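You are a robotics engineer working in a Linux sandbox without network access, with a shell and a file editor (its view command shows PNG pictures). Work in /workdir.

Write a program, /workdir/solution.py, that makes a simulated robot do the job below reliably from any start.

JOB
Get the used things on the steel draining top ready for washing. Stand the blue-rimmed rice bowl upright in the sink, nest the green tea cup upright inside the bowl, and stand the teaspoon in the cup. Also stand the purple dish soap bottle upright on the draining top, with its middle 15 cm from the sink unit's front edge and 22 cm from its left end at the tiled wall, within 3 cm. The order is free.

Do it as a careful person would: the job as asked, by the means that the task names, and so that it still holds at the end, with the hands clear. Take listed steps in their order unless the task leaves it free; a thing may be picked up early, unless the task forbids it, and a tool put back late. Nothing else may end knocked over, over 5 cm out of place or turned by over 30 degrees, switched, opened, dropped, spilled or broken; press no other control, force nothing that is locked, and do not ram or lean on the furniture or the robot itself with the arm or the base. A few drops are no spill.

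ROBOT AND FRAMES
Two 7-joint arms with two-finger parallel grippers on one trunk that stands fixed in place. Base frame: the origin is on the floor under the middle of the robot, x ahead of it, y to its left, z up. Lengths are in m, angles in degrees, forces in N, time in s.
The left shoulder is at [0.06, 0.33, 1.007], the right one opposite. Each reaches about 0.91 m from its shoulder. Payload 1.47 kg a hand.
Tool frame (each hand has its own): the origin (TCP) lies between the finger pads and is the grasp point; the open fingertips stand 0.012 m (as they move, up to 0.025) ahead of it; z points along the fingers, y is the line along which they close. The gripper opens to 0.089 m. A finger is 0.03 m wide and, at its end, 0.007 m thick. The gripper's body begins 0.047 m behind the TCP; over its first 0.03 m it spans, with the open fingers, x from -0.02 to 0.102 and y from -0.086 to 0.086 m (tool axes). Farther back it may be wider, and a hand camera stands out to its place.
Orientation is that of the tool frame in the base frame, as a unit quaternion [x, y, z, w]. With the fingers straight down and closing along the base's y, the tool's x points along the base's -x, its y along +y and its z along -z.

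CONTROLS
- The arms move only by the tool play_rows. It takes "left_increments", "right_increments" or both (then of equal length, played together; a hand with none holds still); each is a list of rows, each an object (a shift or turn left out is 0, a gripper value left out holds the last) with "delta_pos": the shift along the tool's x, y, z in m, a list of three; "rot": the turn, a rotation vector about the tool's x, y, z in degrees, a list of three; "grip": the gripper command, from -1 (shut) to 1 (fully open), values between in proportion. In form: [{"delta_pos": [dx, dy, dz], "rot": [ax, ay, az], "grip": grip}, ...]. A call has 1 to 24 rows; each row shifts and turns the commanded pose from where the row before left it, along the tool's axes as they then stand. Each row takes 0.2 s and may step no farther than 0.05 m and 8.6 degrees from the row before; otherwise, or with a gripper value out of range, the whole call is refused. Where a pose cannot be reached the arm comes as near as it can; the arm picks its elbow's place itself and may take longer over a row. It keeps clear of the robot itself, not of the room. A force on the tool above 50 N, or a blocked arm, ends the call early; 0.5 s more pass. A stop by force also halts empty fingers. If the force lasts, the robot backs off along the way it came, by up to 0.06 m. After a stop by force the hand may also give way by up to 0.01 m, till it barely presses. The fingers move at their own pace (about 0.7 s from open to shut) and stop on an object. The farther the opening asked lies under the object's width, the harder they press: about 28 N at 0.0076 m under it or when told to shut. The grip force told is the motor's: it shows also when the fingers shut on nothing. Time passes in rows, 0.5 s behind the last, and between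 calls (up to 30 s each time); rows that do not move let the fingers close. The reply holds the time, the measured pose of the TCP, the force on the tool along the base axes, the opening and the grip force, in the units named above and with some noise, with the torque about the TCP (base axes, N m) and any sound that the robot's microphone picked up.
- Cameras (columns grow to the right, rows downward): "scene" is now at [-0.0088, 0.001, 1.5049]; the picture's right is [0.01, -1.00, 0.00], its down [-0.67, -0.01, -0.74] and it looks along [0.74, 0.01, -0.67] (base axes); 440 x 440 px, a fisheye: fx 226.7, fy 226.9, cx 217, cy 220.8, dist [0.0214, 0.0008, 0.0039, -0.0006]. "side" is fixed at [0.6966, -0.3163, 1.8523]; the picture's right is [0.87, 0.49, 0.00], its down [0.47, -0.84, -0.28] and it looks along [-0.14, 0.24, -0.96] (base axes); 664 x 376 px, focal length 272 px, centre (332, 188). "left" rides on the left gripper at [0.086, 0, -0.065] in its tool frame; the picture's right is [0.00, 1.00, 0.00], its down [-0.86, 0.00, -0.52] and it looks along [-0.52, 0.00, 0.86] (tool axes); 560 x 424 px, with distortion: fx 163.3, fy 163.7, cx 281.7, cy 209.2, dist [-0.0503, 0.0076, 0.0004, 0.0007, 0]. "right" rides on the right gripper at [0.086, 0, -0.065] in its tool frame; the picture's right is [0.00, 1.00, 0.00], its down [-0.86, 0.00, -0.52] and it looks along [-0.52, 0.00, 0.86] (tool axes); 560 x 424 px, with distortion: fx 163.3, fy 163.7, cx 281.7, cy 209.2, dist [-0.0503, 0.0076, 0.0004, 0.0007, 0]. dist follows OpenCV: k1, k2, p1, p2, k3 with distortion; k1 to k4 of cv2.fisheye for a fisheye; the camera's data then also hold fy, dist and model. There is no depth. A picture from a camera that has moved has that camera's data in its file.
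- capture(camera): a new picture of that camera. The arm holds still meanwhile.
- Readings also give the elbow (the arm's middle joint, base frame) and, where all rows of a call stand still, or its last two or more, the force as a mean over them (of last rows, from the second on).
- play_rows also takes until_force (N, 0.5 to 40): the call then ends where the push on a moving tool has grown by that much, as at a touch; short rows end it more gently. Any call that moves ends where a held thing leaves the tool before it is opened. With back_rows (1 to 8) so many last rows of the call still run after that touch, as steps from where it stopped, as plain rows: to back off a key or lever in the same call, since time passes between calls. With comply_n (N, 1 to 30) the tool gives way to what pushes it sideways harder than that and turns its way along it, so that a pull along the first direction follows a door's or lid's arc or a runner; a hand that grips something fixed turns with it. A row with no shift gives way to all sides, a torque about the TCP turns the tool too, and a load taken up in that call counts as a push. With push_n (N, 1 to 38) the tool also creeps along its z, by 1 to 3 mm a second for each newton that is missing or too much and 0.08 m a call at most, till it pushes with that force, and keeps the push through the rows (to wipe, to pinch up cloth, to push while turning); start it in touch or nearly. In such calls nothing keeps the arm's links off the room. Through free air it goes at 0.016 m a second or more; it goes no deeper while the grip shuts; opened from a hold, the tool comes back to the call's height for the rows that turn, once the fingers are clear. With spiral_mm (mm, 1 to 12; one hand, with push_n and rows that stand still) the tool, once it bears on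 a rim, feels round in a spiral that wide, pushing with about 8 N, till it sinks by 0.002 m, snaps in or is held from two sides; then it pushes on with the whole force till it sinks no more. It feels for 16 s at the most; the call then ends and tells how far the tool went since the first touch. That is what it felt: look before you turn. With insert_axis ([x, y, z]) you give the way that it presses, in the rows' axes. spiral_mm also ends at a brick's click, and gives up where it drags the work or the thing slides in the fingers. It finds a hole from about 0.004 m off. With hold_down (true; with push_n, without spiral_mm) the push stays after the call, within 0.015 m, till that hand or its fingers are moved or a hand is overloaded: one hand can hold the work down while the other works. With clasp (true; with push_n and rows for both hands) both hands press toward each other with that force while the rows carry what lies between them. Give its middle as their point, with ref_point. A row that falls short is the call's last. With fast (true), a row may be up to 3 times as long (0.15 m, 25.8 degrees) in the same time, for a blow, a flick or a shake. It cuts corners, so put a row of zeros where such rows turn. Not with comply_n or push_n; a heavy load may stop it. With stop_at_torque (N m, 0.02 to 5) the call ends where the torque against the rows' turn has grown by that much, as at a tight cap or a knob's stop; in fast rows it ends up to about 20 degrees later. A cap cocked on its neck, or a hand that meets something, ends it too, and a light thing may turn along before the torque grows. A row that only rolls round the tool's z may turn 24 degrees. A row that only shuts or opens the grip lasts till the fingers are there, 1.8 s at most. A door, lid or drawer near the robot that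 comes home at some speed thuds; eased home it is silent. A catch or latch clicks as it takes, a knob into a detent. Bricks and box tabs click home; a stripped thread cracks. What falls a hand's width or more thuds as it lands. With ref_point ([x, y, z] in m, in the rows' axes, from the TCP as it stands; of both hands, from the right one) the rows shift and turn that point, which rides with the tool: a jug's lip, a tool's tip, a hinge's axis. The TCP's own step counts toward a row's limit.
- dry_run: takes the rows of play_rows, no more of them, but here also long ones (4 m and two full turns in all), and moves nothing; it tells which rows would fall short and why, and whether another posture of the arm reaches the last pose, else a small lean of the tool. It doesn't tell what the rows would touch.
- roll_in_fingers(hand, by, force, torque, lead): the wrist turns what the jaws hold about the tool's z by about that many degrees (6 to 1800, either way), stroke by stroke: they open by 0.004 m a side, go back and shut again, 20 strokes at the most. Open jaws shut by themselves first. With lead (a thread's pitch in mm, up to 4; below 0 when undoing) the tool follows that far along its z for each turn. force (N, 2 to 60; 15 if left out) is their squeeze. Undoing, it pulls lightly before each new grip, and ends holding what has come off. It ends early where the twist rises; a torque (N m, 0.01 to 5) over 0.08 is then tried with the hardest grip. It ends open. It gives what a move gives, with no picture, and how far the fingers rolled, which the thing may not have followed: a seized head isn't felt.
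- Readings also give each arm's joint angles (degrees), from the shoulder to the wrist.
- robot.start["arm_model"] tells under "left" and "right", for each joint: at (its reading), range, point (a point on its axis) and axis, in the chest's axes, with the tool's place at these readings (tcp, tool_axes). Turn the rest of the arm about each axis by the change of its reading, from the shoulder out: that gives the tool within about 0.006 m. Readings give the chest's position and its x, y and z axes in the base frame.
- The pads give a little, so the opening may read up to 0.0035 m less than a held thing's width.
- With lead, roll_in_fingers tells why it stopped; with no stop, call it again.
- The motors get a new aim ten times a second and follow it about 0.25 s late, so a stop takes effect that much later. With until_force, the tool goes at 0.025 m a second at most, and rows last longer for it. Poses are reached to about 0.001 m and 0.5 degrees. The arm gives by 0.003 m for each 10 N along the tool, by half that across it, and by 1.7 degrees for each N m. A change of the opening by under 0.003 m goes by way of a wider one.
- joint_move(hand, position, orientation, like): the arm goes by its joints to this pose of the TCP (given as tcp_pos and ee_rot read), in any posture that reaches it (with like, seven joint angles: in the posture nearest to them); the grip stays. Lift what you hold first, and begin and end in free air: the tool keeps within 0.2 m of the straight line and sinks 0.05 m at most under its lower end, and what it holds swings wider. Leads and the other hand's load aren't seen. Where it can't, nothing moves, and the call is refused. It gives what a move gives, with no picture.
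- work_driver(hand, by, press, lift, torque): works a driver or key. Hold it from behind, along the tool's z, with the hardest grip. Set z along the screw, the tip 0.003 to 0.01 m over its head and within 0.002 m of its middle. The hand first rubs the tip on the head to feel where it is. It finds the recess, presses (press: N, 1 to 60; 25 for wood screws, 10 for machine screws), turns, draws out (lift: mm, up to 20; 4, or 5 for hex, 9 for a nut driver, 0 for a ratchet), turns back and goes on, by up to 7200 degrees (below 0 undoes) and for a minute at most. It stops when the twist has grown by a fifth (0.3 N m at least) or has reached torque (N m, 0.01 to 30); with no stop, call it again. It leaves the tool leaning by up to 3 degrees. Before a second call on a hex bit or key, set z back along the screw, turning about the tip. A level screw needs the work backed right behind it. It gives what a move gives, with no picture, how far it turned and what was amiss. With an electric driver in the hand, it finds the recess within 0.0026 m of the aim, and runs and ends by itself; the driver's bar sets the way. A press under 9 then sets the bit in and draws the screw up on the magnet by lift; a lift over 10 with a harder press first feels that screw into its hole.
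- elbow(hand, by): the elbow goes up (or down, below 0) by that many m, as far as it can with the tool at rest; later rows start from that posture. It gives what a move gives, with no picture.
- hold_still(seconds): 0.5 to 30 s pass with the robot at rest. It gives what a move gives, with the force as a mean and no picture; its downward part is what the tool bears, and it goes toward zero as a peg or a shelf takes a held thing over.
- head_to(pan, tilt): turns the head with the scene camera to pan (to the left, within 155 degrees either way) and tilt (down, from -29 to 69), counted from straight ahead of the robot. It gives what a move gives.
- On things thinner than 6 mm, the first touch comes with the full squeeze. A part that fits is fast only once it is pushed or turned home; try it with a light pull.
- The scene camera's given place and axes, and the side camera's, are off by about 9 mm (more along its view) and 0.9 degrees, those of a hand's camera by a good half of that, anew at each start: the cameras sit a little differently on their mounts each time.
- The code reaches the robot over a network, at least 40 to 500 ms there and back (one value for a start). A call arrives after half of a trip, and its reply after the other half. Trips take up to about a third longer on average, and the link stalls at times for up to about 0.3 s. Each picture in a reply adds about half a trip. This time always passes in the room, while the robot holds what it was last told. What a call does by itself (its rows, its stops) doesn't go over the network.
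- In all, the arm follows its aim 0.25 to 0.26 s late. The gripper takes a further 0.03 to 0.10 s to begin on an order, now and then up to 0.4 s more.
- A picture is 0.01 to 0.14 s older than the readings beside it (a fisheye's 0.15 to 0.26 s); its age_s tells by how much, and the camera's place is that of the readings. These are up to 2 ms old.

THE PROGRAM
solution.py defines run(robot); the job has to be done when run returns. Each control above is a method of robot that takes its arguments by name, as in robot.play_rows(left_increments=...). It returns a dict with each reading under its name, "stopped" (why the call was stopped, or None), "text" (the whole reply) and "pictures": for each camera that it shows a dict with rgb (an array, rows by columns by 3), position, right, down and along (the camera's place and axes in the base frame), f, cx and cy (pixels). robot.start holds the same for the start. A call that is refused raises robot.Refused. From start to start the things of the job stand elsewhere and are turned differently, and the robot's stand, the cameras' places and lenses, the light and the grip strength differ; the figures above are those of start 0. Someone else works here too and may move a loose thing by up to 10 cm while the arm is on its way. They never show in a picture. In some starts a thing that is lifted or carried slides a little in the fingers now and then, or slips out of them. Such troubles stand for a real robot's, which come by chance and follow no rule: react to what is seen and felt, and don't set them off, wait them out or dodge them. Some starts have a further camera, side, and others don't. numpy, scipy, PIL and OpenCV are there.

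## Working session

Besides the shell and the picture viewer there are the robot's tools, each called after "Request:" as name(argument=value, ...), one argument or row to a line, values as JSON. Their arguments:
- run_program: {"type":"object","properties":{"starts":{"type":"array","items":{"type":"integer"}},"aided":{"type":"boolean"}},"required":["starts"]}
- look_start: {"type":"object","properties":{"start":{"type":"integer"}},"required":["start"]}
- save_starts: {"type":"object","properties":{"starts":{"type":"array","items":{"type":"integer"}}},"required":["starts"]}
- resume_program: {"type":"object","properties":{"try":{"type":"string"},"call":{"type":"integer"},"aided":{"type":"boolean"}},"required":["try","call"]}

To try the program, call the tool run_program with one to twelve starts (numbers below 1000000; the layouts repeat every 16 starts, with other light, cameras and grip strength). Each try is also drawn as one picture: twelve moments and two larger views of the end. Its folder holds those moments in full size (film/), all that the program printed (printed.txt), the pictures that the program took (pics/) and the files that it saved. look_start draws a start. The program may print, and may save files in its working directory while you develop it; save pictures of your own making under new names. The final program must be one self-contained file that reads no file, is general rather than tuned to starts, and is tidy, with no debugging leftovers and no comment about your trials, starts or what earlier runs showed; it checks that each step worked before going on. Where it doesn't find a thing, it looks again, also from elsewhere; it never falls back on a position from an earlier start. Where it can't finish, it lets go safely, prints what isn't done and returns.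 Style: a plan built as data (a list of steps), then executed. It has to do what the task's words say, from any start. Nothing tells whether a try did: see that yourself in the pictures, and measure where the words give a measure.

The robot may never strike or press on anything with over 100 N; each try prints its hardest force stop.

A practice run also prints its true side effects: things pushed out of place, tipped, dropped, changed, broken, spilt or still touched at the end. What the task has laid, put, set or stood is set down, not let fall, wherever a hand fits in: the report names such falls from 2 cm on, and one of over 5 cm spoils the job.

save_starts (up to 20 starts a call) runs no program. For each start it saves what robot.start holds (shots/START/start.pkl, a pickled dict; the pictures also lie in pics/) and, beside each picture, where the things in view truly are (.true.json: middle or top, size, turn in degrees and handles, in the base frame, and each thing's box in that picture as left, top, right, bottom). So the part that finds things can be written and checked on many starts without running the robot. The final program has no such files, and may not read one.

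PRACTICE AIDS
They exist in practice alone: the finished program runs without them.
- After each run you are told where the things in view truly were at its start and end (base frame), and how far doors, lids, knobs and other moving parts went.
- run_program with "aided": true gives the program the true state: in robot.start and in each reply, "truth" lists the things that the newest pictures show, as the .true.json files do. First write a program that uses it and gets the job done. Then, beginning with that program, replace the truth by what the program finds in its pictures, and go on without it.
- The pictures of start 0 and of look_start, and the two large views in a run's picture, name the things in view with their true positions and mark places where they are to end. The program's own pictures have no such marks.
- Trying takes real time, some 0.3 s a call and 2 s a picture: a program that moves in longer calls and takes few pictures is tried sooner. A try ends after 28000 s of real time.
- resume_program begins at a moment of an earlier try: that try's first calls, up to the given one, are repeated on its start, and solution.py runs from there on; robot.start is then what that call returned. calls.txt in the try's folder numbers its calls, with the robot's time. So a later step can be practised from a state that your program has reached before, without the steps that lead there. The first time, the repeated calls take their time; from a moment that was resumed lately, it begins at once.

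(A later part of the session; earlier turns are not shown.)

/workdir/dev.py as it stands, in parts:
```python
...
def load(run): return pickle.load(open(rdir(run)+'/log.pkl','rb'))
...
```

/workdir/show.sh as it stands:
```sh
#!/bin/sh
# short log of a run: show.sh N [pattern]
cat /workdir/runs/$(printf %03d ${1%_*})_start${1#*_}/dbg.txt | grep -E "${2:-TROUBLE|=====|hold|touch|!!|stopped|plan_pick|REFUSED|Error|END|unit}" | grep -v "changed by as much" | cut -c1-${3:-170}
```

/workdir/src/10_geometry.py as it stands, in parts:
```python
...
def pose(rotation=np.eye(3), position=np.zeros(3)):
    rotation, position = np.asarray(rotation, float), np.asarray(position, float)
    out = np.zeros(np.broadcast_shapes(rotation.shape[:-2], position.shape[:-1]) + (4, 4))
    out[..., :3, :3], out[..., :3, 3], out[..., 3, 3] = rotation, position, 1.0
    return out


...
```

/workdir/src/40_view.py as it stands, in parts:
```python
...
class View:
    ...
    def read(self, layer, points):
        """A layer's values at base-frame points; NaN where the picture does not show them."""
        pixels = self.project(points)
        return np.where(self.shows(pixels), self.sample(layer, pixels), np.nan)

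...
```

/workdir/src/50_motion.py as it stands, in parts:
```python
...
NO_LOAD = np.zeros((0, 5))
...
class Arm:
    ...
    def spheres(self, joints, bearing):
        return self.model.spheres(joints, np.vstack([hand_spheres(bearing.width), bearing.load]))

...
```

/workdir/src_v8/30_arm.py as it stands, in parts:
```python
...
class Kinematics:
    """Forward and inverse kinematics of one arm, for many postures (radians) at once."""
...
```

```bash
cd /workdir; cat src/70_handling.py; cat exp/rec.py; cat dev.py; cat exp/replay.py exp/ed.py
```

```text
# ---------------------------------------------------------------- ways to hold each thing

class Grip:
    """The tool's pose in the thing's frame, the fingers' width before and in the hold, and a cost.

    A flat thing is gripped by touch, with the fingertips on the ground. The fingers may come down
    askew and slide along the ground to where they shut, turning the thing into line.
    """

    def __init__(self, tool, open_width, width, cost, by_touch=False, askew=np.eye(4), turned=np.eye(4)):
        self.tool, self.shut, self.in_hand = askew @ tool, turned @ tool, inverse(tool)
        self.open, self.width, self.cost, self.by_touch = open_width, width, cost, by_touch

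    def holds(self, opening):
        return max(0.4 * self.width - 0.001, self.width - 0.011) < opening < self.width + 0.012


def bowl_grips():
    """One finger inside and one outside the rim, along the sloping wall."""
    on_wall = shift([0, BOWL_RIM[0] - 0.002, BOWL_RIM[1]]) @ turn(AHEAD, -24)
    return [Grip(turn(UP, round_by) @ on_wall @ tool_attitude(side, lean) @ shift(0.003 * UP), 0.04, 0.005, abs(lean) / 60)
            for round_by, side, lean in combinations(range(0, 360, 15), (0, 180), (-20, 0, 20)).T]


def cup_grips():
    """Across the outside, near the rim."""
    return [Grip(shift((0.07 - 0.00012 * abs(lean)) * UP) @ tool_attitude(heading, lean), OPEN, 0.064, abs(lean) / 100)
            for heading, lean in combinations(range(0, 360, 15), (-45, -20, 0, 20, 45, 60)).T]


def bottle_grips():
    """Across the body or, where no finger fits beside that, across the cap."""
    body = [Grip(shift(height * UP) @ tool_attitude(heading, side * lean) @ shift(-0.01 * UP), width + 0.022, width,
                 abs(lean - 60) / 150 + 8 * (0.128 - height))
            for heading, side, lean, height in combinations(
                range(0, 360, 90), (-1, 1), (45, 60, 75, 90, 105, 120), (0.128, 0.1, 0.075, 0.05)).T
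            for width in [2 * BOTTLE_HALF[int(heading % 180 == 0)]]]
    cap = [Grip(shift(0.153 * UP) @ tool_attitude(heading, lean) @ shift([0.015 * np.sign(lean), 0, -0.021]),
                0.044, 2 * CAP_RADIUS, 0.8 + abs(abs(lean) - 60) / 150)
           for heading, lean in combinations(range(0, 360, 15), (-60, 30, 45, 60, 75)).T]
    return body + cap


def spoon_grips():
    """Across the handle, the fingertips on the ground; leant toward the scoop it can be stood up."""
    grips = []
    for heading, lean, roll, skew, along in combinations(
            (0, 180), (-20, 0, 12, 20, 30, 45), (-7, 0, 7), (-45, -25, 0, 25, 45), (-0.035, -0.02)).T:
        attitude, width = tool_attitude(heading, lean, roll), 0.034 if skew else 0.024
        tips = carry(attitude, corners_of((-0.015, 0.015), (-width / 2 - 0.007, width / 2 + 0.007), [fingertip_reach(width)]))
        corner = carry(attitude, [-0.015 * np.sign(lean), 0, fingertip_reach(width)])
        tool = shift([along - corner[0], -corner[1], -tips[:, 2].min()]) @ attitude
        cost = abs(lean - 25) / 60 + abs(roll) / 10 + 10 * (along + 0.035) + abs(skew) / 30 + heading / 250
        if not skew or (lean >= 20 and not roll):
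            askew, turned = (shift(x * AHEAD) @ turn(UP, skew) @ shift(-x * AHEAD) for x in (along, SCOOP_MIDDLE))
            grips.append(Grip(tool, width, 0.008, cost, True, askew, turned))
    return grips


GRIPS = {"bowl": bowl_grips, "cup": cup_grips, "bottle": bottle_grips, "spoon": spoon_grips}

# ---------------------------------------------------------------- taking a thing from here to there

STANDOFF = 0.07                         # from where the fingers go straight in
FIRST_LIFT, LIFT = 0.012, 0.02          # to try the hold, and then to carry
OVER_PLACE, LAST_LOOK = 0.09, 0.015     # heights from which a place is looked at
OVERSHOOT = 0.008                       # how far below a place its touch is felt for

# Poses in which a thing may be set down, what each costs, and what it may touch there.
Places = namedtuple("Places", "poses costs touching")
Route = namedtuple("Route", "stops down cost")
Pick = namedtuple("Pick", "grip posture cost")


def at_height(thing, tools, in_hand, height):
    """The tool poses moved up or down till the thing's lowest point is at that height."""
    return shift((height - thing.lowest(tools @ in_hand))[..., None] * UP) @ tools


def plan_route(arm, joints, thing, in_hand, grip, places):
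    """The best way to carry the thing, held in this posture, to one of the places; None if there is none."""
    world = arm.world
    lifting, holding = Bearing(grip.width, NO_LOAD, thing, [SURFACE]), Bearing(grip.width, thing.carried(in_hand), thing)
    setting, leaving = holding._replace(touching=places.touching), Bearing(grip.open, NO_LOAD, thing, places.touching)
    here, downs = arm.model.forward(joints[None])[0], places.poses @ inverse(in_hand)
    costs = places.costs + apart(here, downs)[1] / 400
    roomy = cheapest(costs, np.minimum(arm.hand_slack(downs, setting), arm.hand_slack(downs, leaving)) > 0, 60)
    reachable = Rehearsal.starting_at(arm, downs[roomy], costs[roomy], setting, joints).index
    usable = list(dict.fromkeys(roomy[reachable]))[:12]
    if not usable:
        return None
    low = thing.lowest(here @ in_hand)
    heights = [low + LIFT, low + OVER_PLACE] + [TOP + LIFT, TOP + OVER_PLACE] * int(low < TOP - OVER_PLACE)
    twists = (0, -80, 80) if apart(here, downs[usable])[1].max() > 120 else (0,)
    choice, height, detour, twist = combinations(usable, heights, (0, 1), twists)
    downs, costs = downs[choice.astype(int)], costs[choice.astype(int)] + 4 * (height - low) + 0.1 * detour
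    middle = world.on_unit(carry(here @ in_hand, thing.middle))
    off_walls = np.clip(middle, (0, RIGHT_END + 0.06, 0), (0.43, LEFT_END - 0.08, 2)) - middle
    raised = np.broadcast_to(shift(LIFT * UP) @ here, downs.shape)
    lifted = at_height(thing, shift(world.unit[:3, :3] @ off_walls) @ here, in_hand, height)
    over = at_height(thing, downs, in_hand, np.maximum(height, thing.lowest(downs @ in_hand) + LIFT))
    via = blend(lifted, over, 0.3)
    via[twist != 0, :3, :3] = (turn(UP, twist) @ lifted)[twist != 0, :3, :3]
    forward = np.minimum(0.17 - world.on_unit(via[:, :3, 3])[:, 0], 0) * detour
    via = at_height(thing, shift(forward[:, None] * world.unit[:3, 0]) @ via, in_hand, height)
    rehearsal = Rehearsal.going_on(arm, joints, costs + np.abs(twist) / 400)
    rehearsal.leg(raised, lifting).leg(lifted, lifting).leg(via, holding).leg(over, holding)
    rehearsal.leg(downs, setting).leg(downs @ shift(-STANDOFF * UP), leaving)
    routes = (Route([raised[k], lifted[k], via[k], over[k]], downs[k], cost + awkwardness(end))
              for k, _, end, cost in rehearsal)
    return min(routes, key=lambda route: route.cost, default=None)


def plan_pick(arm, thing, places):
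    """The best way to grip the thing so that it can be taken to the places; None if there is none."""
    world, grips = arm.world, GRIPS[thing.name]()
    tools, shut = (thing.pose @ np.array(poses) for poses in zip(*[(grip.tool, grip.shut) for grip in grips]))
    costs = np.array([grip.cost for grip in grips]) + world.random.uniform(0, 0.05, len(grips))
    room = world.room_for(thing, shut @ np.array([grip.in_hand for grip in grips]))
    free = (room > min(world.room_for(thing, thing.pose) - 0.001, 0.012)) & (tools[:, 2, 2] < 0)
    options = []
    for width in {grip.open for grip in grips}:
        bearing = Bearing(width, touching=[SURFACE, thing.name])
        slack = np.where(free & [grip.open == width for grip in grips], arm.hand_slack(tools, bearing), -1)
        usable = cheapest(costs + np.exp(-np.maximum(slack, 0) / 0.008), slack > 0, 90)
        rehearsal = Rehearsal.starting_at(arm, tools[usable] @ shift(-STANDOFF * UP), costs[usable], Bearing(width))
        rehearsal.leg(tools[usable], bearing).leg(shut[usable], bearing._replace(carried=thing))
        options += [option._replace(index=usable[option.index]) for option in rehearsal]
    picks, tried = [], []
    for index, start, end, cost in sorted(options, key=lambda option: option.cost):
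        if len(picks) < 4 and len(tried) < 30 and not any(
                index == other and np.abs(end - joints).max() < 0.6 for other, joints in tried):
            tried.append((index, end))
            route = plan_route(arm, end, thing, grips[index].in_hand, grips[index], places)
            if route:
                picks.append(Pick(grips[index], start, cost + route.cost))
    return min(picks, key=lambda pick: pick.cost, default=None)


def spots_on_top(world, thing):
    """Places on the draining top to set a thing down, upright or as it lay, and take it anew; best pointing left."""
    rests = np.array([np.eye(4)] + [rest for rest in [thing.rest_near(thing.pose)] if tilt_of(rest) > 0])
    rests[:, :2, 3] -= carry(rests, thing.middle[None])[:, 0, :2]
    x, y, yaw, lying = combinations((0.09, 0.15, 0.21), (0.25, 0.31, 0.38), range(0, 360, 30), range(len(rests)))
    costs = 4 * np.hypot(x - 0.17, y - 0.28) + 1.5 * (1 - np.sin(np.radians(yaw))) + lying
    spots = world.unit @ shift(np.column_stack([x, y, 0 * x + TOP])) @ turn(UP, yaw)
    return Places(spots @ rests[lying.astype(int)], costs, [SURFACE])


def pick_up(arm, thing, pick):
    """Bring the open fingers round the thing, looking again on the way, and shut them."""
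    world, grip = arm.world, pick.grip
    arm.set_width(grip.open)
    arm.travel(pick.posture)
    look_before_taking(arm, thing)
    target = thing.pose @ grip.tool
    bearing = Bearing(grip.open, touching=[SURFACE, thing.name])
    Rehearsal.going_on(arm, arm.joints, np.zeros(1)).leg(target[None], bearing).best(f"the {thing.name}")
    arm.follow(target @ shift(-STANDOFF * UP), pace=CAREFUL)
    try:
        if grip.by_touch:
            arm.feel(shift(0.004 * UP) @ target)
            touched = arm.feel(shift(-0.004 * UP) @ target, step=0.001)
            arrived = touched and apart(arm.tool, target)[0] < 0.005
            if arrived:
                arm.follow(shift(difference(target, thing.pose @ grip.shut)[0]) @ arm.aim, pace=SLOW)
        else:
            arm.feel(target)
            arrived = apart(arm.tool, target)[0] < 0.004 and world.bears_out(world.picture(arm), thing)
        if not (arrived and grip.holds(arm.set_width(grip.width + 0.004, 0))):
            raise Trouble(f"the fingers did not get hold of the {thing.name}")
    except Trouble:
        let_go(arm, thing, grip.open)
        raise
    arm.held, arm.grip = thing, grip
    arm.in_hand = grip.in_hand if grip.by_touch else inverse(arm.tool) @ thing.pose


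def look_before_taking(arm, thing):
    """Make sure, with the hand just before it, that the thing is still about where the grip was planned."""
    world, before, view = arm.world, thing.pose, arm.world.picture(arm)
    if not (world.study(view, thing) or world.bears_out(view, thing)):
        raise Moved(f"the {thing.name} is not to be seen where it was")
    if thing is not world.spoon:
        alike = thing.pose @ turn(UP, np.arange(0, 360, 180 if thing is world.bottle else 1))
        thing.pose = alike[np.argmin(apart(alike, before)[1])]
    distance, angle = apart(before, thing.pose)
    if distance > 0.012 or angle > 15:
        raise Moved(f"the {thing.name} is not where it was")


def let_go(arm, thing, width):
    """Open the fingers and draw them back from the thing."""
    if arm.held:
        thing.pose = arm.tool @ arm.in_hand
    thing.doubt, arm.held = np.inf, None
    arm.set_width(min(arm.reading("opening") + 0.008, width), width)
    back = -arm.aim[:3, 2]
    ways = np.array([far * way for far in (STANDOFF, STANDOFF / 2) for way in (back, unit(back + UP), UP)])
    bearing = Bearing(width, NO_LOAD, thing, [SURFACE, *arm.world.things])
    for way in Rehearsal.going_on(arm, arm.joints, 2.0 * np.arange(len(ways))).leg(shift(ways) @ arm.aim, bearing):
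        arm.follow(shift(ways[way.index]) @ arm.aim, pace=CAREFUL)
        break


def set_down(arm, places_now):
    """Carry what the hand holds to one of its places, lower it till it touches, and let it go."""
    world, thing = arm.world, arm.held
    arm.follow(shift(FIRST_LIFT * UP) @ arm.aim, pace=SLOW)
    world.check_hold(arm)
    route = plan_route(arm, arm.joints, thing, arm.in_hand, arm.grip, places_now())
    if route is None:
        raise NoRoute(f"no clear way to carry the {thing.name}")
    arm.follow(*route.stops, pace=CAREFUL)
    down = route.down
    if arm.aim[2, 3] > down[2, 3] + OVER_PLACE + 0.01:
        arm.follow(shift(OVER_PLACE * UP) @ down, pace=CAREFUL)
    down = line_up(arm, places_now, down)
    if arm.aim[2, 3] > down[2, 3] + LAST_LOOK + 0.01:
        if arm.feel(shift(LAST_LOOK * UP) @ down):
            raise Trouble(f"the {thing.name} met something above its place")
        down = line_up(arm, places_now, down)
    touched = arm.feel(shift(-OVERSHOOT * UP) @ down, force=2.5, step=0.002)
    dbg("   touch", touched, round(arm.tool[2, 3] - down[2, 3], 4))
    if touched and arm.tool[2, 3] > down[2, 3] + 0.008:
        raise Trouble(f"the {thing.name} met something above its place")
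    let_go(arm, thing, arm.grip.open)


def line_up(arm, places_now, planned):
    """Look at the held thing and its place and bring it right above that; tells the tool's pose down there."""
    arm.world.check_hold(arm)
    downs = places_now().poses @ inverse(arm.in_hand)
    distance, angle = apart(planned, downs)
    nearest = np.argmin(distance + angle / 500)
    if distance[nearest] > 0.025 or angle[nearest] > 20:
        raise Moved(f"the {arm.held.name} is not above its place")
    down = downs[nearest]
    arm.follow(shift(max(arm.aim[2, 3] - down[2, 3], LAST_LOOK) * UP) @ down, pace=SLOW)
    return down




import pickle as _pickle, traceback as _tb, time as _time
_F=open('dbg.txt','w'); _S={}
_NAMES={'bowl':'used rice bowl','cup':'tea cup','spoon':'teaspoon','bottle':'dish soap bottle'}
def dbg(*a):
    r=_S.get('r'); print('[%3d %6.1f]'%(len(r.log)-1,r.t),*a,file=_F,flush=True)
def _r(v,n=4): return np.round(np.asarray(v,float),n).tolist()
def _pd(T): return '%s h%d t%d'%(_r(T[:3,3]),heading_of(T[:3,0]),round(tilt_of(T)))
class _Rec:
    def __init__(s,r): s._r=r; s.log=[('start',{},r.start)]; s.start=r.start; s.Refused=r.Refused; s.t=0; s.truth={}; s.marks=[]
    def __getattr__(s,n):
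        f=getattr(s._r,n)
        def g(**k):
            try: o=f(**k)
            except s.Refused as e: dbg('REFUSED',n,e); raise
            s.log.append((n,k,o)); s.t=o.get('t',s.t)
            if n=='capture':
                tr=o.get('truth') or []
                s.truth={t['name']:t for t in (tr['things'] if isinstance(tr,dict) else tr)}
            if o.get('stopped') and 'by as much' not in o['stopped']: dbg('  stopped:',o['stopped'][:160])
            for l in o['text'].split('\n'):
                if any(w in l for w in ('leant','sound','heard','thud','left the','slid')): dbg('  !!',l[:160])
            return o
        return g
def _tr(th):
    t=_S['r'].truth.get(_NAMES[th.name])
    if not t or th.pose is None: return ''
    mid={'bowl':.0305,'cup':.039,'bottle':.0945,'spoon':.003}[th.name]
    return 'err %s true yaw %s tilt %s'%(_r(1000*(carry(th.pose,[0,0,mid])-t['centre']),1),t['yaw'],t['tilt'])
def _wrap(owner,name,after):
    f=owner[name] if isinstance(owner,dict) else getattr(owner,name)
    def g(*a,**k):
        t=_time.process_time()
        try: o=f(*a,**k)
        except Trouble as e: dbg(name,'TROUBLE',type(e).__name__,e); raise
        after(o,_time.process_time()-t,*a,**k); return o
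    if isinstance(owner,dict): owner[name]=g
    else: setattr(owner,name,g)
def _a_study(o,t,w,v,wanted=None):
    _S['r'].marks.append((len(_S['r'].log)-1,w.unit,{n:(None if x.pose is None else x.pose.copy()) for n,x in w.things.items()},{n:a.camera_error for n,a in w.arms.items()}))
    _S['w']=w
    dbg('study',wanted and wanted.name,o,'%.1fs'%t)
    for n,x in w.things.items():
        if x.pose is not None and x.pose is not _S.get(n): dbg('     ',n,_pd(x.pose),'d%.1f'%(1000*x.doubt),_tr(x))
        _S[n]=x.pose
_wrap(World,'study',_a_study)
_wrap(World,'check_hold',lambda o,t,w,a: dbg('hold',a.held.name,'%.2f'%o,'open',a.reading('opening'),'in grip',_r(1000*difference(inverse(a.grip.in_hand),inverse(a.in_hand))[0],1),_r(np.degrees(difference(inverse(a.grip.in_hand),inverse(a.in_hand))[1]),1)))
_wrap(Arm,'set_width',lambda o,t,a,*w: dbg('width',_r(w),'->',o,a.reading('grasp_force'),a.reading('contact_force')))
_wrap(Arm,'feel',lambda o,t,a,T,**k: dbg('feel',o,'left',_r(1000*difference(a.tool,T)[0],1),a.reading('contact_force')))
_G=globals()
_wrap(_G,'plan_pick',lambda o,t,a,th,P: dbg('plan_pick',a.name,th.name,'%.1fs'%t,o and ('grip %.2f all %.2f sweep %.3f'%(o[0].cost,o.cost,apart(o[0].tool,o[0].shut)[0]),_pd(th.pose@o[0].tool),_r(np.degrees(o[1]),0))))
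_wrap(_G,'find_unit',lambda o,t,*a: dbg('unit',_pd(o[0]),'yaw %.2f'%heading_of(o[0][:3,0]),'%.2f %.1fs'%(o[1],t)))
_wrap(_G,'carry_out',lambda o,t,w,st: dbg('=====',st.aim,o))
for _n in ('pick_up','set_down'): _wrap(_G,_n,lambda o,t,*a,_n=_n: dbg(_n,'ok'))
_f0=World.view_from
def _vf(arm,pic):
    v=_f0(arm,pic); w=arm.world
    _S['r'].marks.append((len(_S['r'].log)-1,w.unit,{n:(None if x.pose is None else x.pose.copy()) for n,x in w.things.items()},{n:a.camera_error for n,a in w.arms.items()})); return v
World.view_from=staticmethod(_vf)
_run=run
def run(robot):
    r=_S['r']=_Rec(robot)
    try: _run(r)
    except BaseException: dbg(_tb.format_exc()); raise
    finally:
        dbg('END'); _pickle.dump(r.log,open('log.pkl','wb')); _pickle.dump(r.marks,open('marks.pkl','wb'))
import sys,glob,pickle,json,time
import numpy as np
np.set_printoptions(precision=4,suppress=True,linewidth=200)
for f in sorted(glob.glob('/workdir/src/*.py')): exec(compile(open(f).read(),f,'exec'))
from tools import start,truth,save,project as proj0
def rdir(run): a,b=str(run).split('_') if '_' in str(run) else (run,'*'); return glob.glob(f'/workdir/runs/{int(a):03d}_start{b}')[0]
def load(run): return pickle.load(open(rdir(run)+'/log.pkl','rb'))
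def captures(L):
    st=dict(L[0][2]); out=[]
    for i,(n,k,o) in enumerate(L[1:],1):
        if n=='capture': out.append(dict(i=i,cam=k['camera'],pic=o['pictures'][k['camera']],st=dict(st),truth=o.get('truth')))
        elif n!='dry_run': st.update(o)
    return out
def sheet(ims,cols,scale=1):
    ims=[cv2.resize(i,None,fx=scale,fy=scale,interpolation=cv2.INTER_CUBIC if scale>1 else cv2.INTER_AREA) for i in ims]
    h=max(i.shape[0] for i in ims); w=max(i.shape[1] for i in ims)
    ims=[np.pad(i,((0,h-i.shape[0]),(0,w-i.shape[1]),(0,0))) for i in ims]
    while len(ims)%cols: ims.append(ims[0]*0)
    return np.vstack([np.hstack(ims[i:i+cols]) for i in range(0,len(ims),cols)])
class FA:
    def __init__(s,n): s.name=n; s.camera_error=np.eye(4)
    def reading(s,w): return s.st[f'{s.name}_{w}']
    tool=Arm.tool
def views_of(run,cal=None):
    C=captures(load(run)); A={n:FA(n) for n in ('left','right')}; V=[]
    if cal:
        for n,e in pickle.load(open(cal,'rb')).items(): A[n].camera_error=e
    for c in C:
        a=A.get(c['cam'])
        if c['cam']=='side': continue
        if a: a.st=c['st']
        V.append(View(c['pic'],a)); V[-1].rgb=c['pic']['rgb']; V[-1].c=c
    return V
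def draw3(v,im,P,col,s=1,closed=False,off=(0,0)):
    P=np.asarray(P,float)
    if closed: P=np.vstack([P,P[:1]])
    P=np.vstack([np.linspace(a,b,12 if len(P)<12 else 2) for a,b in zip(P,P[1:])])
    p=v.project(P); ok=((p>-30)&(p<v.size+30)).all(1); p=np.rint((p-off+.5)*s-.5).astype(int)
    for a,b,o,q in zip(p,p[1:],ok,ok[1:]):
        if o and q: cv2.line(im,tuple(map(int,a)),tuple(map(int,b)),col,1,cv2.LINE_AA)
def draw_box(v,im,lo,hi,U,col,s=1):
    c=carry(U,combinations(*zip(lo,hi)).T)
    for a in range(8):
        for b in (1,2,4):
            if not a&b: draw3(v,im,c[[a,a|b]],col,s)
def draw_cyl(v,im,a,b,r,U,col,s=1):
    a,b=carry(U,[a,b]); z=unit(b-a); x=unit(np.cross(z,(a+b)/2-v.place[:3,3])); R=np.transpose([x,np.cross(z,x),z])
    for e in (a,b): draw3(v,im,circle(r,0,24)@R.T+e,col,s,True)
    for sg in (-1,1): draw3(v,im,[a+sg*r*x,b+sg*r*x],col,s)
def triangulate(V,obs):
    A=[];b=[]
    for k,u,w in obs:
        P=V[k].place; d=P[:3,:3]@V[k].rays([[u,w]])[0]; M=np.eye(3)-np.outer(d,d); A.append(M); b.append(M@P[:3,3])
    x=np.linalg.lstsq(np.vstack(A),np.concatenate(b),rcond=None)[0]
    return x,np.abs(np.vstack(A)@x-np.concatenate(b)).max()
def marks(run): return pickle.load(open(rdir(run)+'/marks.pkl','rb'))
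def shots(run):
    """call index -> view (with camera error, unit and believed poses after studying it)"""
    M={m[0]:m for m in marks(run)}; out={}; last=M[min(M)]
    for v in views_of(run):
        i=v.c['i']; m=M.get(i) or M[min(k for k in M if k>=i)]
        if v.arm:
            a=FA(v.arm.name); a.camera_error=m[3][a.name]; a.st=v.c['st']; v.arm=a
        v.unit,v.poses=m[1],m[2]; t=v.c['truth'] or []
        v.truth={x['name']:x for x in (t['things'] if isinstance(t,dict) else t)}; out[i]=v
    return out
TH={t.name:t for t in (rice_bowl(),tea_cup(),soap_bottle(),teaspoon())}
def outline(v,im,th,P,col,s=1,off=(0,0)):
    if th.name=='spoon':
        for k in range(4): draw3(v,im,carry(P,SPOON_EDGE[12*k:12*k+12]),col,s,False,off)
    else:
        c,_=silhouette(carry(inverse(v.place)@P,th.look.hull)); draw3(v,im,carry(v.place,c),col,s,True,off)
def crop(v,centre,half=70,s=3,poses=None,gain=1.3):
    p=np.rint(v.project(np.asarray(centre,float))).astype(int); p=np.clip(p,half,v.size-half); o=p-half
    im=cv2.resize(np.clip(v.rgb[o[1]:o[1]+2*half,o[0]:o[0]+2*half]*gain,0,255).astype(np.uint8),None,fx=s,fy=s,interpolation=cv2.INTER_CUBIC)
    for n,P in (poses or {}).items():
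        if P is not None: outline(v,im,TH[n],P,(255,255,0),s,o)
    cv2.putText(im,str(v.c['i']),(4,16),0,.55,(255,80,80),2)
    return im
exec(open('/workdir/dev.py').read())
def world_at(run,i):
    L=load(run)
    class R:
        class Refused(Exception): pass
        start=L[0][2]
    w=World(R())
    for n,k,o in L[1:i+1]: w.readings.update(o)
    m=[m for m in marks(run) if m[0]<=i][-1]
    w.unit=m[1]; w.surveyed=True
    for n,t in w.things.items(): t.pose=m[2][n]
    for n,a in w.arms.items(): a.camera_error=m[3][n]; a.aim=a.tool
    return w
def sub(f,a,b,n=1):
    f='/workdir/src/'+[x for x in __import__('os').listdir('/workdir/src') if x.startswith(str(f))][0]
    s=open(f).read(); assert s.count(a)>=1,(f,a); assert n!=1 or s.count(a)==1,(f,a,s.count(a)); open(f,'w').write(s.replace(a,b))
def between(f,a,b,new):
    """replace from the start of a up to (not including) b"""
    f='/workdir/src/'+[x for x in __import__('os').listdir('/workdir/src') if x.startswith(str(f))][0]
    s=open(f).read(); i=s.index(a); j=len(s) if b is None else s.index(b,i+1); open(f,'w').write(s[:i]+new+s[j:])
```

```bash
cd /workdir; ./show.sh 9_15 . 200 | awk '/stand the spoon|nest the cup/{p=1} p' | head -120; ls runs/009_start15 runs/009_start15/film
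```

```text
[ 78  168.2] ===== nest the cup in the bowl True
[ 82  175.8] study spoon True 5.1s
[ 82  175.8]       spoon [0.5275, 0.4349, 0.8] h157 t0 d4.0 err [-2.5, -0.1, 1.0] true yaw 157.0 tilt 3
[ 82  175.8] plan_pick left spoon 4.3s ('grip 0.78 all 3.19 sweep 0.000', '[0.5533, 0.4204, 0.8306] h159 t159', [15.0, 26.0, -20.0, 95.0, -7.0, 75.0, 156.0])
[ 83  187.7] width [0.024] -> 0.0235 0.1 [-0.4, 0.3, -0.1]
[ 87  193.5] study spoon True 0.5s
[ 87  193.5]       spoon [0.5309, 0.4313, 0.8] h158 t0 d3.3 err [0.9, -3.7, 1.0] true yaw 157.0 tilt 3
[ 89  200.4] feel False left [-0.3, -0.3, 0.1] [-0.2, -0.2, -0.2]
[ 90  203.0] feel True left [0.2, -0.0, -3.9] [-0.9, -0.4, 0.2]
[ 91  205.0] width [0.012, 0.0] -> 0.0 23.1 [1.4, -0.2, 0.9]
[ 92  206.7] width [0.008, 0.024] -> 0.0236 0.0 [0.3, -0.6, 0.6]
[ 93  208.4] pick_up TROUBLE Trouble the fingers did not get hold of the spoon
[ 96  211.9] study spoon True 5.7s
[ 96  211.9]       spoon [0.5334, 0.4433, 0.8] h155 t0 d4.2 err [-1.6, -1.7, 1.0] true yaw 154.0 tilt 3
[ 96  211.9] plan_pick left spoon 4.9s ('grip 0.78 all 3.66 sweep 0.000', '[0.5588, 0.4281, 0.8306] h158 t159', [23.0, 29.0, -32.0, 94.0, -1.0, 75.0, 151.0])
[ 97  224.4] width [0.024] -> 0.0236 0.0 [0.0, -0.5, -0.5]
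[100  227.7] study spoon True 5.4s
[100  227.7]       spoon [0.5365, 0.4419, 0.8] h155 t0 d3.3 err [1.5, -3.1, 1.0] true yaw 154.0 tilt 3
[102  239.4] feel False left [1.4, 0.3, 1.6] [0.1, 0.2, -0.7]
[103  242.0] feel True left [1.0, 0.6, -4.3] [0.8, 0.0, 0.6]
[104  243.9] width [0.012, 0.0] -> 0.0 22.1 [-0.2, 0.1, 2.3]
[105  245.5] width [0.008, 0.024] -> 0.0239 0.2 [-0.5, -0.4, 0.9]
[106  247.2] pick_up TROUBLE Trouble the fingers did not get hold of the spoon
[109  250.6] study spoon True 5.4s
[109  250.6]       spoon [0.536, 0.4477, 0.8] h153 t0 d4.1 err [-1.0, -0.3, 1.0] true yaw 153.0 tilt 3
[109  250.6] plan_pick left spoon 4.3s ('grip 0.78 all 3.84 sweep 0.000', '[0.5608, 0.4315, 0.8306] h156 t159', [20.0, 28.0, -28.0, 95.0, -4.0, 74.0, 150.0])
[110  262.1] width [0.024] -> 0.0239 0.0 [0.5, -0.5, -0.2]
[113  265.5] study spoon True 5.3s
[113  265.5]       spoon [0.5389, 0.4457, 0.8] h153 t0 d3.3 err [1.9, -2.3, 1.0] true yaw 153.0 tilt 3
[115  277.0] feel False left [0.1, 0.8, -0.7] [-0.9, -0.3, 0.9]
[116  279.1] feel True left [0.2, 0.5, -4.2] [-0.1, 0.1, 0.2]
[117  280.9] width [0.012, 0.0] -> 0.0 21.9 [0.0, -0.8, 1.6]
[118  282.6] width [0.008, 0.024] -> 0.024 0.0 [-0.6, 0.3, -0.5]
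[119  284.6] pick_up TROUBLE Trouble the fingers did not get hold of the spoon
[122  288.0] study spoon True 4.8s
[122  288.0]       spoon [0.5398, 0.4542, 0.8] h155 t0 d4.1 err [-1.2, -0.8, 1.0] true yaw 154.0 tilt 3
[122  288.0] plan_pick left spoon 0.1s None
[122  288.0] plan_pick left spoon 0.1s None
[125  300.1] plan_pick right spoon 0.1s None
[125  300.1] plan_pick right spoon 0.1s None
[130  308.2] study spoon True 4.7s
[130  308.2]       spoon [0.5398, 0.4542, 0.8] h155 t0 d4.1 err [-1.2, -0.8, 1.0] true yaw 154.0 tilt 3
[130  308.2] plan_pick left spoon 0.1s None
[130  308.2] plan_pick left spoon 0.1s None
[132  318.6] plan_pick right spoon 0.1s None
[132  318.6] plan_pick right spoon 0.1s None
[136  325.7] study spoon True 4.3s
[136  325.7]       spoon [0.5393, 0.4533, 0.8] h154 t0 d4.1 err [-1.7, -1.7, 1.0] true yaw 154.0 tilt 3
[136  325.7] plan_pick left spoon 5.2s ('grip 0.78 all 5.16 sweep 0.000', '[0.5644, 0.4375, 0.8306] h156 t159', [8.0, 27.0, -14.0, 93.0, -10.0, 75.0, 154.0])
[137  337.2] width [0.024] -> 0.024 0.1 [-0.2, -0.7, 0.1]
[140  340.5] study spoon True 0.4s
[140  340.5]       spoon [0.5418, 0.4527, 0.8] h154 t0 d3.3 err [0.8, -2.3, 1.0] true yaw 154.0 tilt 3
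[142  347.1] feel False left [1.0, 0.5, 1.2] [0.8, -0.1, 0.9]
[143  349.5] feel True left [-0.3, -0.3, -4.2] [0.5, -0.3, 0.8]
[144  351.5]   stopped: stopped in row 2 (left hand): the held thing left the tool; the commanded pose is now the measured one
[144  351.5]   !! stopped in row 2 (left hand): the held thing left the tool; the commanded pose is now the measured one
[144  351.5] width [0.012, 0.0] -> 0.0003 23.3 [-0.2, 0.1, -0.2]
[145  353.3] width [0.0083, 0.024] -> 0.0236 0.1 [-0.1, 0.2, 1.2]
[146  355.1] pick_up TROUBLE Trouble the fingers did not get hold of the spoon
[149  358.6] study spoon False 4.7s
[153  371.4] study spoon False 4.7s
[156  380.1] study spoon True 4.6s
[156  380.1]       spoon [0.5518, 0.459, 0.8] h161 t0 d7.3 err [3.8, -7.0, 1.0] true yaw 165.0 tilt 3
[160  392.9] study spoon True 5.1s
[160  392.9]       spoon [0.546, 0.4663, 0.8] h165 t0 d5.2 err [-2.0, 0.3, 1.0] true yaw 165.0 tilt 3
[160  392.9] plan_pick left spoon 0.1s None
[160  392.9] plan_pick left spoon 0.1s None
[162  403.9] plan_pick right spoon 0.1s None
[162  403.9] plan_pick right spoon 0.1s None
[167  411.4] study spoon True 5.2s
[167  411.4]       spoon [0.5462, 0.4652, 0.8] h165 t0 d4.1 err [-1.8, -0.8, 1.0] true yaw 165.0 tilt 3
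[167  411.4] plan_pick left spoon 0.1s None
[167  411.4] plan_pick left spoon 0.1s None
[170  424.0] plan_pick right spoon 0.1s None
[170  424.0] plan_pick right spoon 0.1s None
[174  431.4] study spoon True 4.9s
[174  431.4]       spoon [0.5461, 0.4647, 0.8] h164 t0 d4.1 err [-1.9, -1.3, 1.0] true yaw 165.0 tilt 3
[174  431.4] ===== stand the spoon in the cup False
[181  451.1] study bottle True 1.2s
[181  451.1]       bottle [0.6474, -0.4626, 0.8] h-20 t0 d4.3 err [-1.6, 0.4, 0.5] true yaw 156.0 tilt 0
[181  451.1] plan_pick right bottle 3.3s ('grip 0.80 all 2.75 sweep 0.000', '[0.6456, -0.452, 0.9765] h-80 t120', [-0.0, 22.0, 17.0, 98.0, -66.0, 84.0, 119.0])
[182  459.1] width [0.044] -> 0.0437 0.1 [-0.3, -0.1, 0.8]
[185  462.4] study bottle True 1.6s
[185  462.4]       bottle [0.6477, -0.4631, 0.8] h-20 t0 d4.8 err [-1.3, -0.1, 0.5] true yaw 156.0 tilt 0
[187  470.5] feel False left [0.0, -0.8, 0.1] [-0.5, 0.1, 0.2]
[190  474.3] width [0.03, 0.0] -> 0.0283 27.7 [0.6, -0.1, 0.1]
[190  474.3] pick_up ok
[193  477.1] study None False 0.3s
[193  477.1]       bottle [0.6448, -0.4572, 0.8134] h-23 t3 dinf err [-3.3, 2.4, 1.8] true yaw 156.0 tilt 0
[193  477.1] hold bottle 0.55 open 0.0283 in grip [0.7, 3.2, -2.6] [-2.4, -0.9, 3.1]
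[200  494.7] study None False 0.4s
[200  494.7]       bottle [0.4397, 0.2691, 0.8357] h81 t1 dinf err [-1.3, -4.0, 3.2] true yaw -100.0 tilt 2
[200  494.7] hold bottle 0.59 open 0.0283 in grip [1.0, 4.4, -3.9] [-2.9, -1.4, 2.5]
[202  499.3] feel False left [0.1, -0.3, 0.2] [-0.2, -0.3, -2.7]
[204  500.8] study None False 0.3s
[204  500.8]       bottle [0.4396, 0.2731, 0.8143] h80 t1 dinf err [-1.0, -3.9, 2.8] true yaw -100.0 tilt 3
[204  500.8] hold bottle 0.65 open 0.0283 in grip [1.5, 4.9, -2.9] [-3.0, -0.7, 2.5]
[206  505.8] feel True left [-1.3, -0.2, -11.5] [1.6, 0.0, 0.2]
[206  505.8]    touch True 0.0035
[207  507.6] width [0.0363, 0.044] -> 0.0442 0.1 [-0.7, 0.1, -0.1]
[208  509.4] set_down ok
[214  520.0] study bottle True 1.3s
[214  520.0]       bottle [0.4398, 0.2813, 0.8] h-4 t0 d4.2 err [-8.2, 5.3, 0.5] true yaw -101.0 tilt 0
[214  520.0] ===== stand the soap on the draining top True
[217  525.6] study bowl True 0.3s
[217  525.6]       cup [0.4619, -0.101, 0.648] h2 t0 d3.7 err [-2.1, 2.0, 0.0] true yaw 13.0 tilt 0
[217  525.6] ===== stand the bowl in the sink True
[217  525.6] ===== nest the cup in the bowl True
[221  532.9] study spoon True 4.7s
[221  532.9]       spoon [0.5461, 0.4647, 0.8] h164 t0 d4.1 err [-1.9, -1.3, 1.0] true yaw 165.0 tilt 3
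[221  532.9] plan_pick left spoon 0.1s None
[221  532.9] plan_pick left spoon 0.1s None
[224  546.2] plan_pick right spoon 0.1s None
[224  546.2] plan_pick right spoon 0.1s None
[228  553.1] study spoon True 4.9s
[228  553.1]       spoon [0.5461, 0.4647, 0.8] h165 t0 d4.1 err [-1.9, -1.3, 1.0] true yaw 165.0 tilt 3
[228  553.1] plan_pick left spoon 0.1s None
[228  553.1] plan_pick left spoon 0.1s None
[231  564.9] plan_pick right spoon 0.1s None
[231  564.9] plan_pick right spoon 0.1s None
runs/009_start15:
calls.txt
dbg.txt
film
film.png
log.pkl
marks.pkl
pics
printed.txt
solution.py

runs/009_start15/film:
00_0s.png
01_24s.png
02_64s.png
03_90s.png
04_119s.png
05_156s.png
06_212s.png
07_277s.png
08_355s.png
09_448s.png
10_584s.png
11_718s.png
```

```bash
cd /workdir; cat /tmp/d8.py; head -12 runs/009_start7/calls.txt; python - <<'E'
exec(open('/workdir/dev.py').read())
L=load('9_7')
print(L[0][2]['left_joint angles'],L[0][2]['left_tcp_pos'],L[0][2]['left_elbow'],L[0][2]['right_joint angles'])
for i,(n,k,o) in enumerate(L[1:12],1):
    if n=='joint_move':
        h=k['hand']; print(i,h,np.round(k['position'],3),np.round(k['like'],1),'->',o[h+'_joint angles'],o[h+'_tcp_pos'],o[h+'_elbow'],o['t']); print('    ',o['text'].split('\n')[0][:400])
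print(L[6][2]['text'])
E
```

```text
exec(open('/workdir/exp/replay.py').read())
for run in ('9_7','9_9'):
    L=load(run)
    i=[k for k,(n,a,o) in enumerate(L) if 'passed its limit' in (o.get('stopped') or '')][0]
    n,a,o=L[i]; print(run,i,n,{k:v for k,v in a.items() if 'incr' not in k})
    w=world_at(run,i-1) if i>20 else None
    if w is None:
        class R:
            class Refused(Exception): pass
            start=L[0][2]
        w=World(R()); w.unit=shift([.345,0,0])
        for _,_,oo in L[1:i]: w.readings.update(oo)
    w.surveyed=True
    arm=w.arms[a.get('hand') or list(a)[0].split('_')[0]]
    q0=arm.joints; q1=np.radians(o[arm.name+'_joint angles']); print(np.degrees(q0),np.degrees(q1),o[arm.name+'_tcp_pos'],o[arm.name+'_contact_force'],o[arm.name+'_wrist_torque']); print(o['text'].split('\n')[-3:])
    if n=='joint_move':
        Q=np.linspace(q0,np.radians(a['like']),9); s=arm.slack(Q,arm.bearing); print(s.min(1),s.argmin(1)); print(arm.model.forward(Q)[:,:3,3])
    s=arm.slack(q1[None],arm.bearing)[0]; c=arm.spheres(q1[None],arm.bearing)[0][0]
    for k in np.argsort(s[:-1])[:4]: print('   ',k,round(s[k],3),w.on_unit(c[k]))
1 3.5 s joint_move
2 6.0 s joint_move
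3 7.0 s hold_still
4 7.1 s capture
5 9.8 s joint_move
6 13.4 s joint_move
7 16.1 s joint_move
8 17.2 s hold_still
9 17.2 s capture
10 20.0 s joint_move
11 22.6 s joint_move
12 24.6 s joint_move
[-53.5, -36.3, 25.5, 115.9, 14.9, 97.4, 149.5] [0.3576, 0.3966, 1.1429] [-0.0017, 0.2109, 1.2712] [49.4, -5.8, 4.1, 95.3, 0.4, 90.5, -126.4]
1 right [ 0.454 -0.077  1.106] [ 10.2  -9.2  23.4 105.6  -2.9  74.7 -39.9] -> [11.4, -9.1, 22.3, 105.6, -3.2, 74.7, -39.8] [0.4545, -0.077, 1.1057] [0.0538, -0.3104, 1.3045] 3.5
     t: 3.5
2 right [ 0.54  -0.23   1.064] [-28.9 -12.5  42.6 115.9  -6.2  59.   46.6] -> [-29.9, -12.7, 43.4, 115.9, -5.8, 58.8, 46.1] [0.5402, -0.2297, 1.0637] [0.0524, -0.2858, 1.301] 6.0
     t: 6.0
5 right [ 0.2  -0.3   1.24] [-20.6 -50.2   9.1 106.2   8.3 123.4  19.9] -> [-19.5, -50.3, 8.9, 106.3, 8.0, 123.1, 20.7] [0.2002, -0.3, 1.2397] [-0.1171, -0.2595, 1.2338] 9.8
     t: 9.8
6 left [0.262 0.363 1.294] [-39.7 -59.6   7.  111.7  14.1  97.8 104. ] -> [2.8, -54.2, -12.1, 137.9, 79.8, 48.4, 76.0] [0.4147, 0.2814, 1.3505] [-0.147, 0.3511, 1.2167] 13.4
     t: 13.4
7 right [ 0.535 -0.249  1.064] [-24.4 -17.4  31.7 122.7   8.1  52.5   3.9] -> [-23.7, -17.2, 31.1, 122.5, 7.9, 52.5, 4.2] [0.5347, -0.2482, 1.064] [0.0319, -0.2873, 1.3017] 16.1
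     t: 16.1
10 right [ 0.2  -0.3   1.24] [ -9.  -49.1   6.1 106.5   5.4 122.4  -2.2] -> [-8.6, -49.1, 5.9, 106.5, 5.4, 122.3, -1.9] [0.1999, -0.3, 1.2399] [-0.1257, -0.2981, 1.2371] 20.0
     t: 20.0
11 left [0.292 0.117 1.12 ] [-15.8 -28.3  10.3 137.7  62.5 110.   71.9] -> [-15.1, -28.4, 9.6, 138.0, 62.5, 109.7, 71.8] [0.2919, 0.1169, 1.1199] [-0.0285, 0.2949, 1.2881] 22.6
     t: 22.6
t: 13.4
left_tcp_pos: [0.4147, 0.2814, 1.3505]
left_ee_rot: [0.352, 0.588, -0.156, 0.711]
left_contact_force: [0.0, 0.7, 0.0]
left_wrist_torque: [0.02, -0.01, 0.0]
left_opening: 0.0888
left_grasp_force: 0.1
left_joint angles: [2.8, -54.2, -12.1, 137.9, 79.8, 48.4, 76.0]
left_elbow: [-0.147, 0.3511, 1.2167]
right_tcp_pos: [0.2, -0.2998, 1.2398]
right_ee_rot: [0.966, -0.26, 0.0, 0.002]
right_contact_force: [0.2, -0.3, -0.4]
right_wrist_torque: [-0.01, -0.03, -0.01]
right_opening: 0.0887
right_grasp_force: 0.2
right_joint angles: [-19.6, -50.1, 9.0, 106.2, 8.0, 123.3, 20.7]
right_elbow: [-0.1184, -0.257, 1.2349]
the left wrist leant on something, up to 26 N
chest position: [0.0001, 0.0001, 1.0071]
chest axes: [[1.0, 0.0, 0.0], [0.0, 1.0, 0.0], [0.0, 0.0, 1.0]]
head pan, tilt: [-12.9, 51.5]
stops so far: 1, the hardest at 50 N
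stopped (left hand): the force on the tool passed its limit at 50 N (the readings are from after the stop); the commanded pose is now the measured one
```

```bash
cd /workdir; python - <<'E'
exec(open('/workdir/dev.py').read())
import os
n_all=0
for d in sorted(glob.glob('runs/00[789]_*')):
    if not os.path.exists(d+'/log.pkl'): continue
    L=pickle.load(open(d+'/log.pkl','rb')); st=dict(L[0][2])
    for i,(n,k,o) in enumerate(L[1:],1):
        if n=='joint_move':
            n_all+=1
            h=k['hand']; e=np.array(o[h+'_joint angles'])-k['like']
            if np.abs(e).max()>6: print(d[5:],i,h,'from',np.round(st[h+'_joint angles']),'like',np.round(k['like']),'got',np.round(o[h+'_joint angles']),'dt %.1f'%(o['t']-st['t']),o['stopped'] and o['stopped'][:40])
        if n not in('capture','dry_run'): st.update(o)
print(n_all)
E
```

```text
007_start1 13 left from [ 23.  12.   9. 110.  12.  41. -36.] like [ -3.  -4.  29. 122.   4.  45.  10.] got [  8.  -4.  18. 122.   3.  44.  10.] dt 3.0 None
007_start1 24 left from [  1.   2.  25. 122. -18.  74.  53.] like [-17.  -4.  29. 123. -19.  66. 111.] got [ -6.  -4.  18. 123. -20.  66. 111.] dt 8.0 None
007_start1 164 left from [ 16. -11.  28. 132.  11.  54. -52.] like [ 18.  -2.  31. 127.  -4.  62.  47.] got [ 12.  -2.  38. 127.  -4.  62.  47.] dt 2.7 None
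008_start0 8 left from [ -3. -15.  42. 100.  11.  85. -87.] like [ 19.   7.  12.  99.  10.  57. -33.] got [ 13.   7.  19.  99.   8.  57. -32.] dt 2.0 None
008_start2 11 left from [  3.   6.  28. 100. -15.  67.  34.] like [ -6.  -5.  35. 112. -33.  75.  99.] got [  4.  -4.  26. 111. -34.  76. 100.] dt 2.0 None
008_start2 14 left from [  4.  -4.  26. 111. -34.  76. 100.] like [-10.  -4.  25. 129. -35.  69. 121.] got [ -3.  -4.  18. 129. -35.  69. 122.] dt 9.9 None
008_start3 51 left from [  2.  -5.  24. 124. -20.  61.  96.] like [  5.   1.   7. 121.  -0.  59.  81.] got [ -4.   1.  16. 120.  -0.  59.  81.] dt 1.3 None
008_start3 96 left from [ 13.   7.  -5. 119. -27.  78. 139.] like [ 15.   7.  -7. 119. -27.  78.  49.] got [  9.   7.  -1. 119. -28.  78.  50.] dt 8.5 None
008_start3 187 left from [-17. -14.  36. 136. -27.  69. -60.] like [  3.   3.   8. 119. -19.  79. -48.] got [ -4.   3.  14. 119. -19.  79. -48.] dt 2.8 None
008_start3 208 left from [ -6. -11.  27. 124.   6.  70.  -7.] like [  3.   1.  26. 122.   7.  54.  57.] got [ -4.   2.  34. 122.   7.  54.  57.] dt 2.1 None
008_start3 221 right from [ -8.   1.  20. 111. -35.  78.  22.] like [  1.   1.  14. 109. -34.  82. -66.] got [ -6.   2.  21. 108. -34.  82. -66.] dt 2.6 None
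008_start4 120 left from [  4.   8.   4. 128.  -8.  25.  16.] like [ -2.  -0.  17. 128. -22.  40.  60.] got [ 11.  -0.   4. 128. -22.  40.  60.] dt 6.7 None
009_start13 59 left from [ 23.  21.  18. 115. -16.  50.  44.] like [  5.   7.  15. 108.  -6.  62.  52.] got [ 10.   6.   9. 109.  -5.  62.  52.] dt 1.2 None
009_start13 95 left from [-26. -12.  26. 134. -13.  67. 126.] like [-10.  -2.  24. 126. -10.  63. 125.] got [-18.  -2.  32. 126. -10.  63. 125.] dt 1.9 None
009_start15 253 left from [  1. -35.  27.  93. -14. 127. 131.] like [ 38.   7.  17. 104. -50.  78. 147.] got [ 32.   8.  23. 103. -51.  79. 148.] dt 2.0 None
009_start15 265 left from [ 12.  10.  -5. 117. -38.  64. 118.] like [  2.  -3.   7. 117. -31.  86.  85.] got [ 12.  -3.  -3. 117. -31.  87.  86.] dt 7.9 None
009_start15 273 left from [ 16.  10.  -9. 118. -38.  63. 118.] like [ 19.  -2.  30. 105. -32.  59.  88.] got [ 36.  -1.  14. 105. -33.  59.  88.] dt 9.8 None
009_start15 281 left from [ 20.  10. -13. 118. -37.  63. 118.] like [ 25.   0.   5. 111. -34.  76. 131.] got [ 32.   0.  -2. 111. -34.  76. 131.] dt 7.7 None
009_start15 282 left from [ 32.   0.  -2. 111. -34.  76. 131.] like [ 19.  -1.  16. 114. -28.  89. 131.] got [ 34.  -0.   1. 114. -28.  89. 131.] dt 2.3 None
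009_start3 48 left from [ 21.  19.  33. 117. -20.  44.  35.] like [ -3.  -5.  29. 124. -20.  61.  95.] got [  3.  -5.  22. 124. -21.  61.  96.] dt 2.1 None
009_start3 52 left from [  3.  -5.  22. 124. -21.  61.  96.] like [ 17.   1.  -5. 121.   0.  59.  60.] got [ -2.   1.  14. 120.  -0.  59.  61.] dt 1.6 None
009_start5 8 left from [ 11.  -8.  14. 117.  19.  57. -98.] like [  3.  -2.  30. 109.  12.  55. -32.] got [ 12.  -2.  22. 109.  12.  55. -32.] dt 2.0 None
009_start5 19 left from [  1.  -8.  32. 126. -13.  73. 127.] like [ 15.   2.  25. 122. -20.  73.  49.] got [  7.   3.  33. 122. -20.  73.  49.] dt 2.3 None
009_start5 84 left from [ 17.   5.   0. 119. -24.  54.  92.] like [ 24.   3. -13. 128. -11.  44.  33.] got [ 11.   3.  -0. 128. -12.  44.  34.] dt 2.7 None
009_start5 85 left from [ 11.   3.  -0. 128. -12.  44.  34.] like [ 28.  -0. -22. 134.  -1.  35.   3.] got [  8.  -0.  -2. 134.  -1.  35.   3.] dt 1.4 None
009_start6 1 right from [  35.   -6.    4.   86.    0.  100. -141.] like [   9.    3.    0.   97.    3.   84. -141.] got [  19.    3.  -11.   96.    4.   85. -142.] dt 2.6 None
009_start6 130 right from [ 14.   8. -12. 113. -76.  33.  44.] like [  0.   3.  -5. 121. -81.  21.  96.] got [ 11.   3. -15. 122. -80.  20.  95.] dt 2.1 None
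009_start6 227 left from [-33.  -9.  39. 126.  13.  61. -91.] like [  4.   1.  18. 107.  13.  61. -99.] got [ -9.   2.  31. 107.  13.  61. -99.] dt 2.5 None
009_start6 252 left from [ 43.  22.   5. 112. -56. 103. -36.] like [ 24.  -5.  14. 113. -27.  85. -39.] got [ 34.  -5.   4. 114. -28.  85. -38.] dt 2.8 None
009_start7 6 left from [-54. -36.  26. 116.  15.  97. 150.] like [-40. -60.   7. 112.  14.  98. 104.] got [  3. -54. -12. 138.  80.  48.  76.] dt 3.6 stopped (left hand): the force on the to
009_start7 23 left from [-17. -19.  29. 137. -12.  64. 105.] like [  3.   2.  22. 113.  -1.  60.  34.] got [ -4.   2.  29. 113.  -1.  59.  34.] dt 3.0 None
009_start9 4 right from [ 16.   8.  -6.  92.   6.  80. -81.] like [ 12.   4.   5.  93.   5.  86. -72.] got [ 20.   3.  -2.  93.   5.  85. -73.] dt 2.7 None
009_start9 12 left from [  6.   8.  27.  99.   7.  57. -31.] like [ -2.  -4.  34. 109. -10.  65.  33.] got [  7.  -4.  25. 109. -10.  65.  34.] dt 3.3 None
009_start9 85 left from [ 13.  16.   1. 107. -25.  84. 143.] like [  2.  -3.  21. 123. -15.  68.  78.] got [ 14.  -3.  10. 122. -16.  69.  78.] dt 3.0 None
683
```

```bash
cd /workdir; cat > /tmp/d9.py <<'E'
exec(open('/workdir/exp/replay.py').read())
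import os
rows=[]
for d in sorted(glob.glob('runs/00[3-9]_*')+glob.glob('runs/01*')):
    if not os.path.exists(d+'/log.pkl'): continue
    L=pickle.load(open(d+'/log.pkl','rb'))
    s=L[0][2]; chest=pose(np.transpose(s["chest axes"]), s["chest position"])
    K={h:Kinematics(s['arm_model'][h],chest,h=='left') for h in ('left','right')}
    def add(tag,h,q,ok):
        c,r,_=K[h].spheres(np.radians([q]),NO_LOAD); c=c[0]
        dist=np.hypot(c[:,0]+.07,c[:,1])-r
        k=dist.argmin(); rows.append((dist[k],tag,h,k,np.round(c[k],3),np.round(q),ok))
    for h in K: add(d[5:]+' start',h,s[h+'_joint angles'],True)
    for i,(n,k,o) in enumerate(L[1:],1):
        if n=='joint_move':
            h=k['hand']; e=np.abs(np.array(o[h+'_joint angles'])-k['like']).max()
            add(d[5:]+' %d'%i,h,k['like'],e<22)
rows.sort(key=lambda r:r[0])
for r in rows[:22]: print('%.3f'%r[0],*r[1:])
print([r for r in rows if not r[-1]])
E
python /tmp/d9.py; grep -h REFUSED runs/*/dbg.txt | cut -c1-300 | head
```

```text
[220  434.1] REFUSED joint_move it found no way there; nothing movedTraceback (most recent call last):
  File "/tmp/d9.py", line 7, in <module>
    s=L[0][2]; chest=pose(np.transpose(s["chest axes"]), s["chest position"])
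      ~~~~^^^
IndexError: tuple index out of range
```

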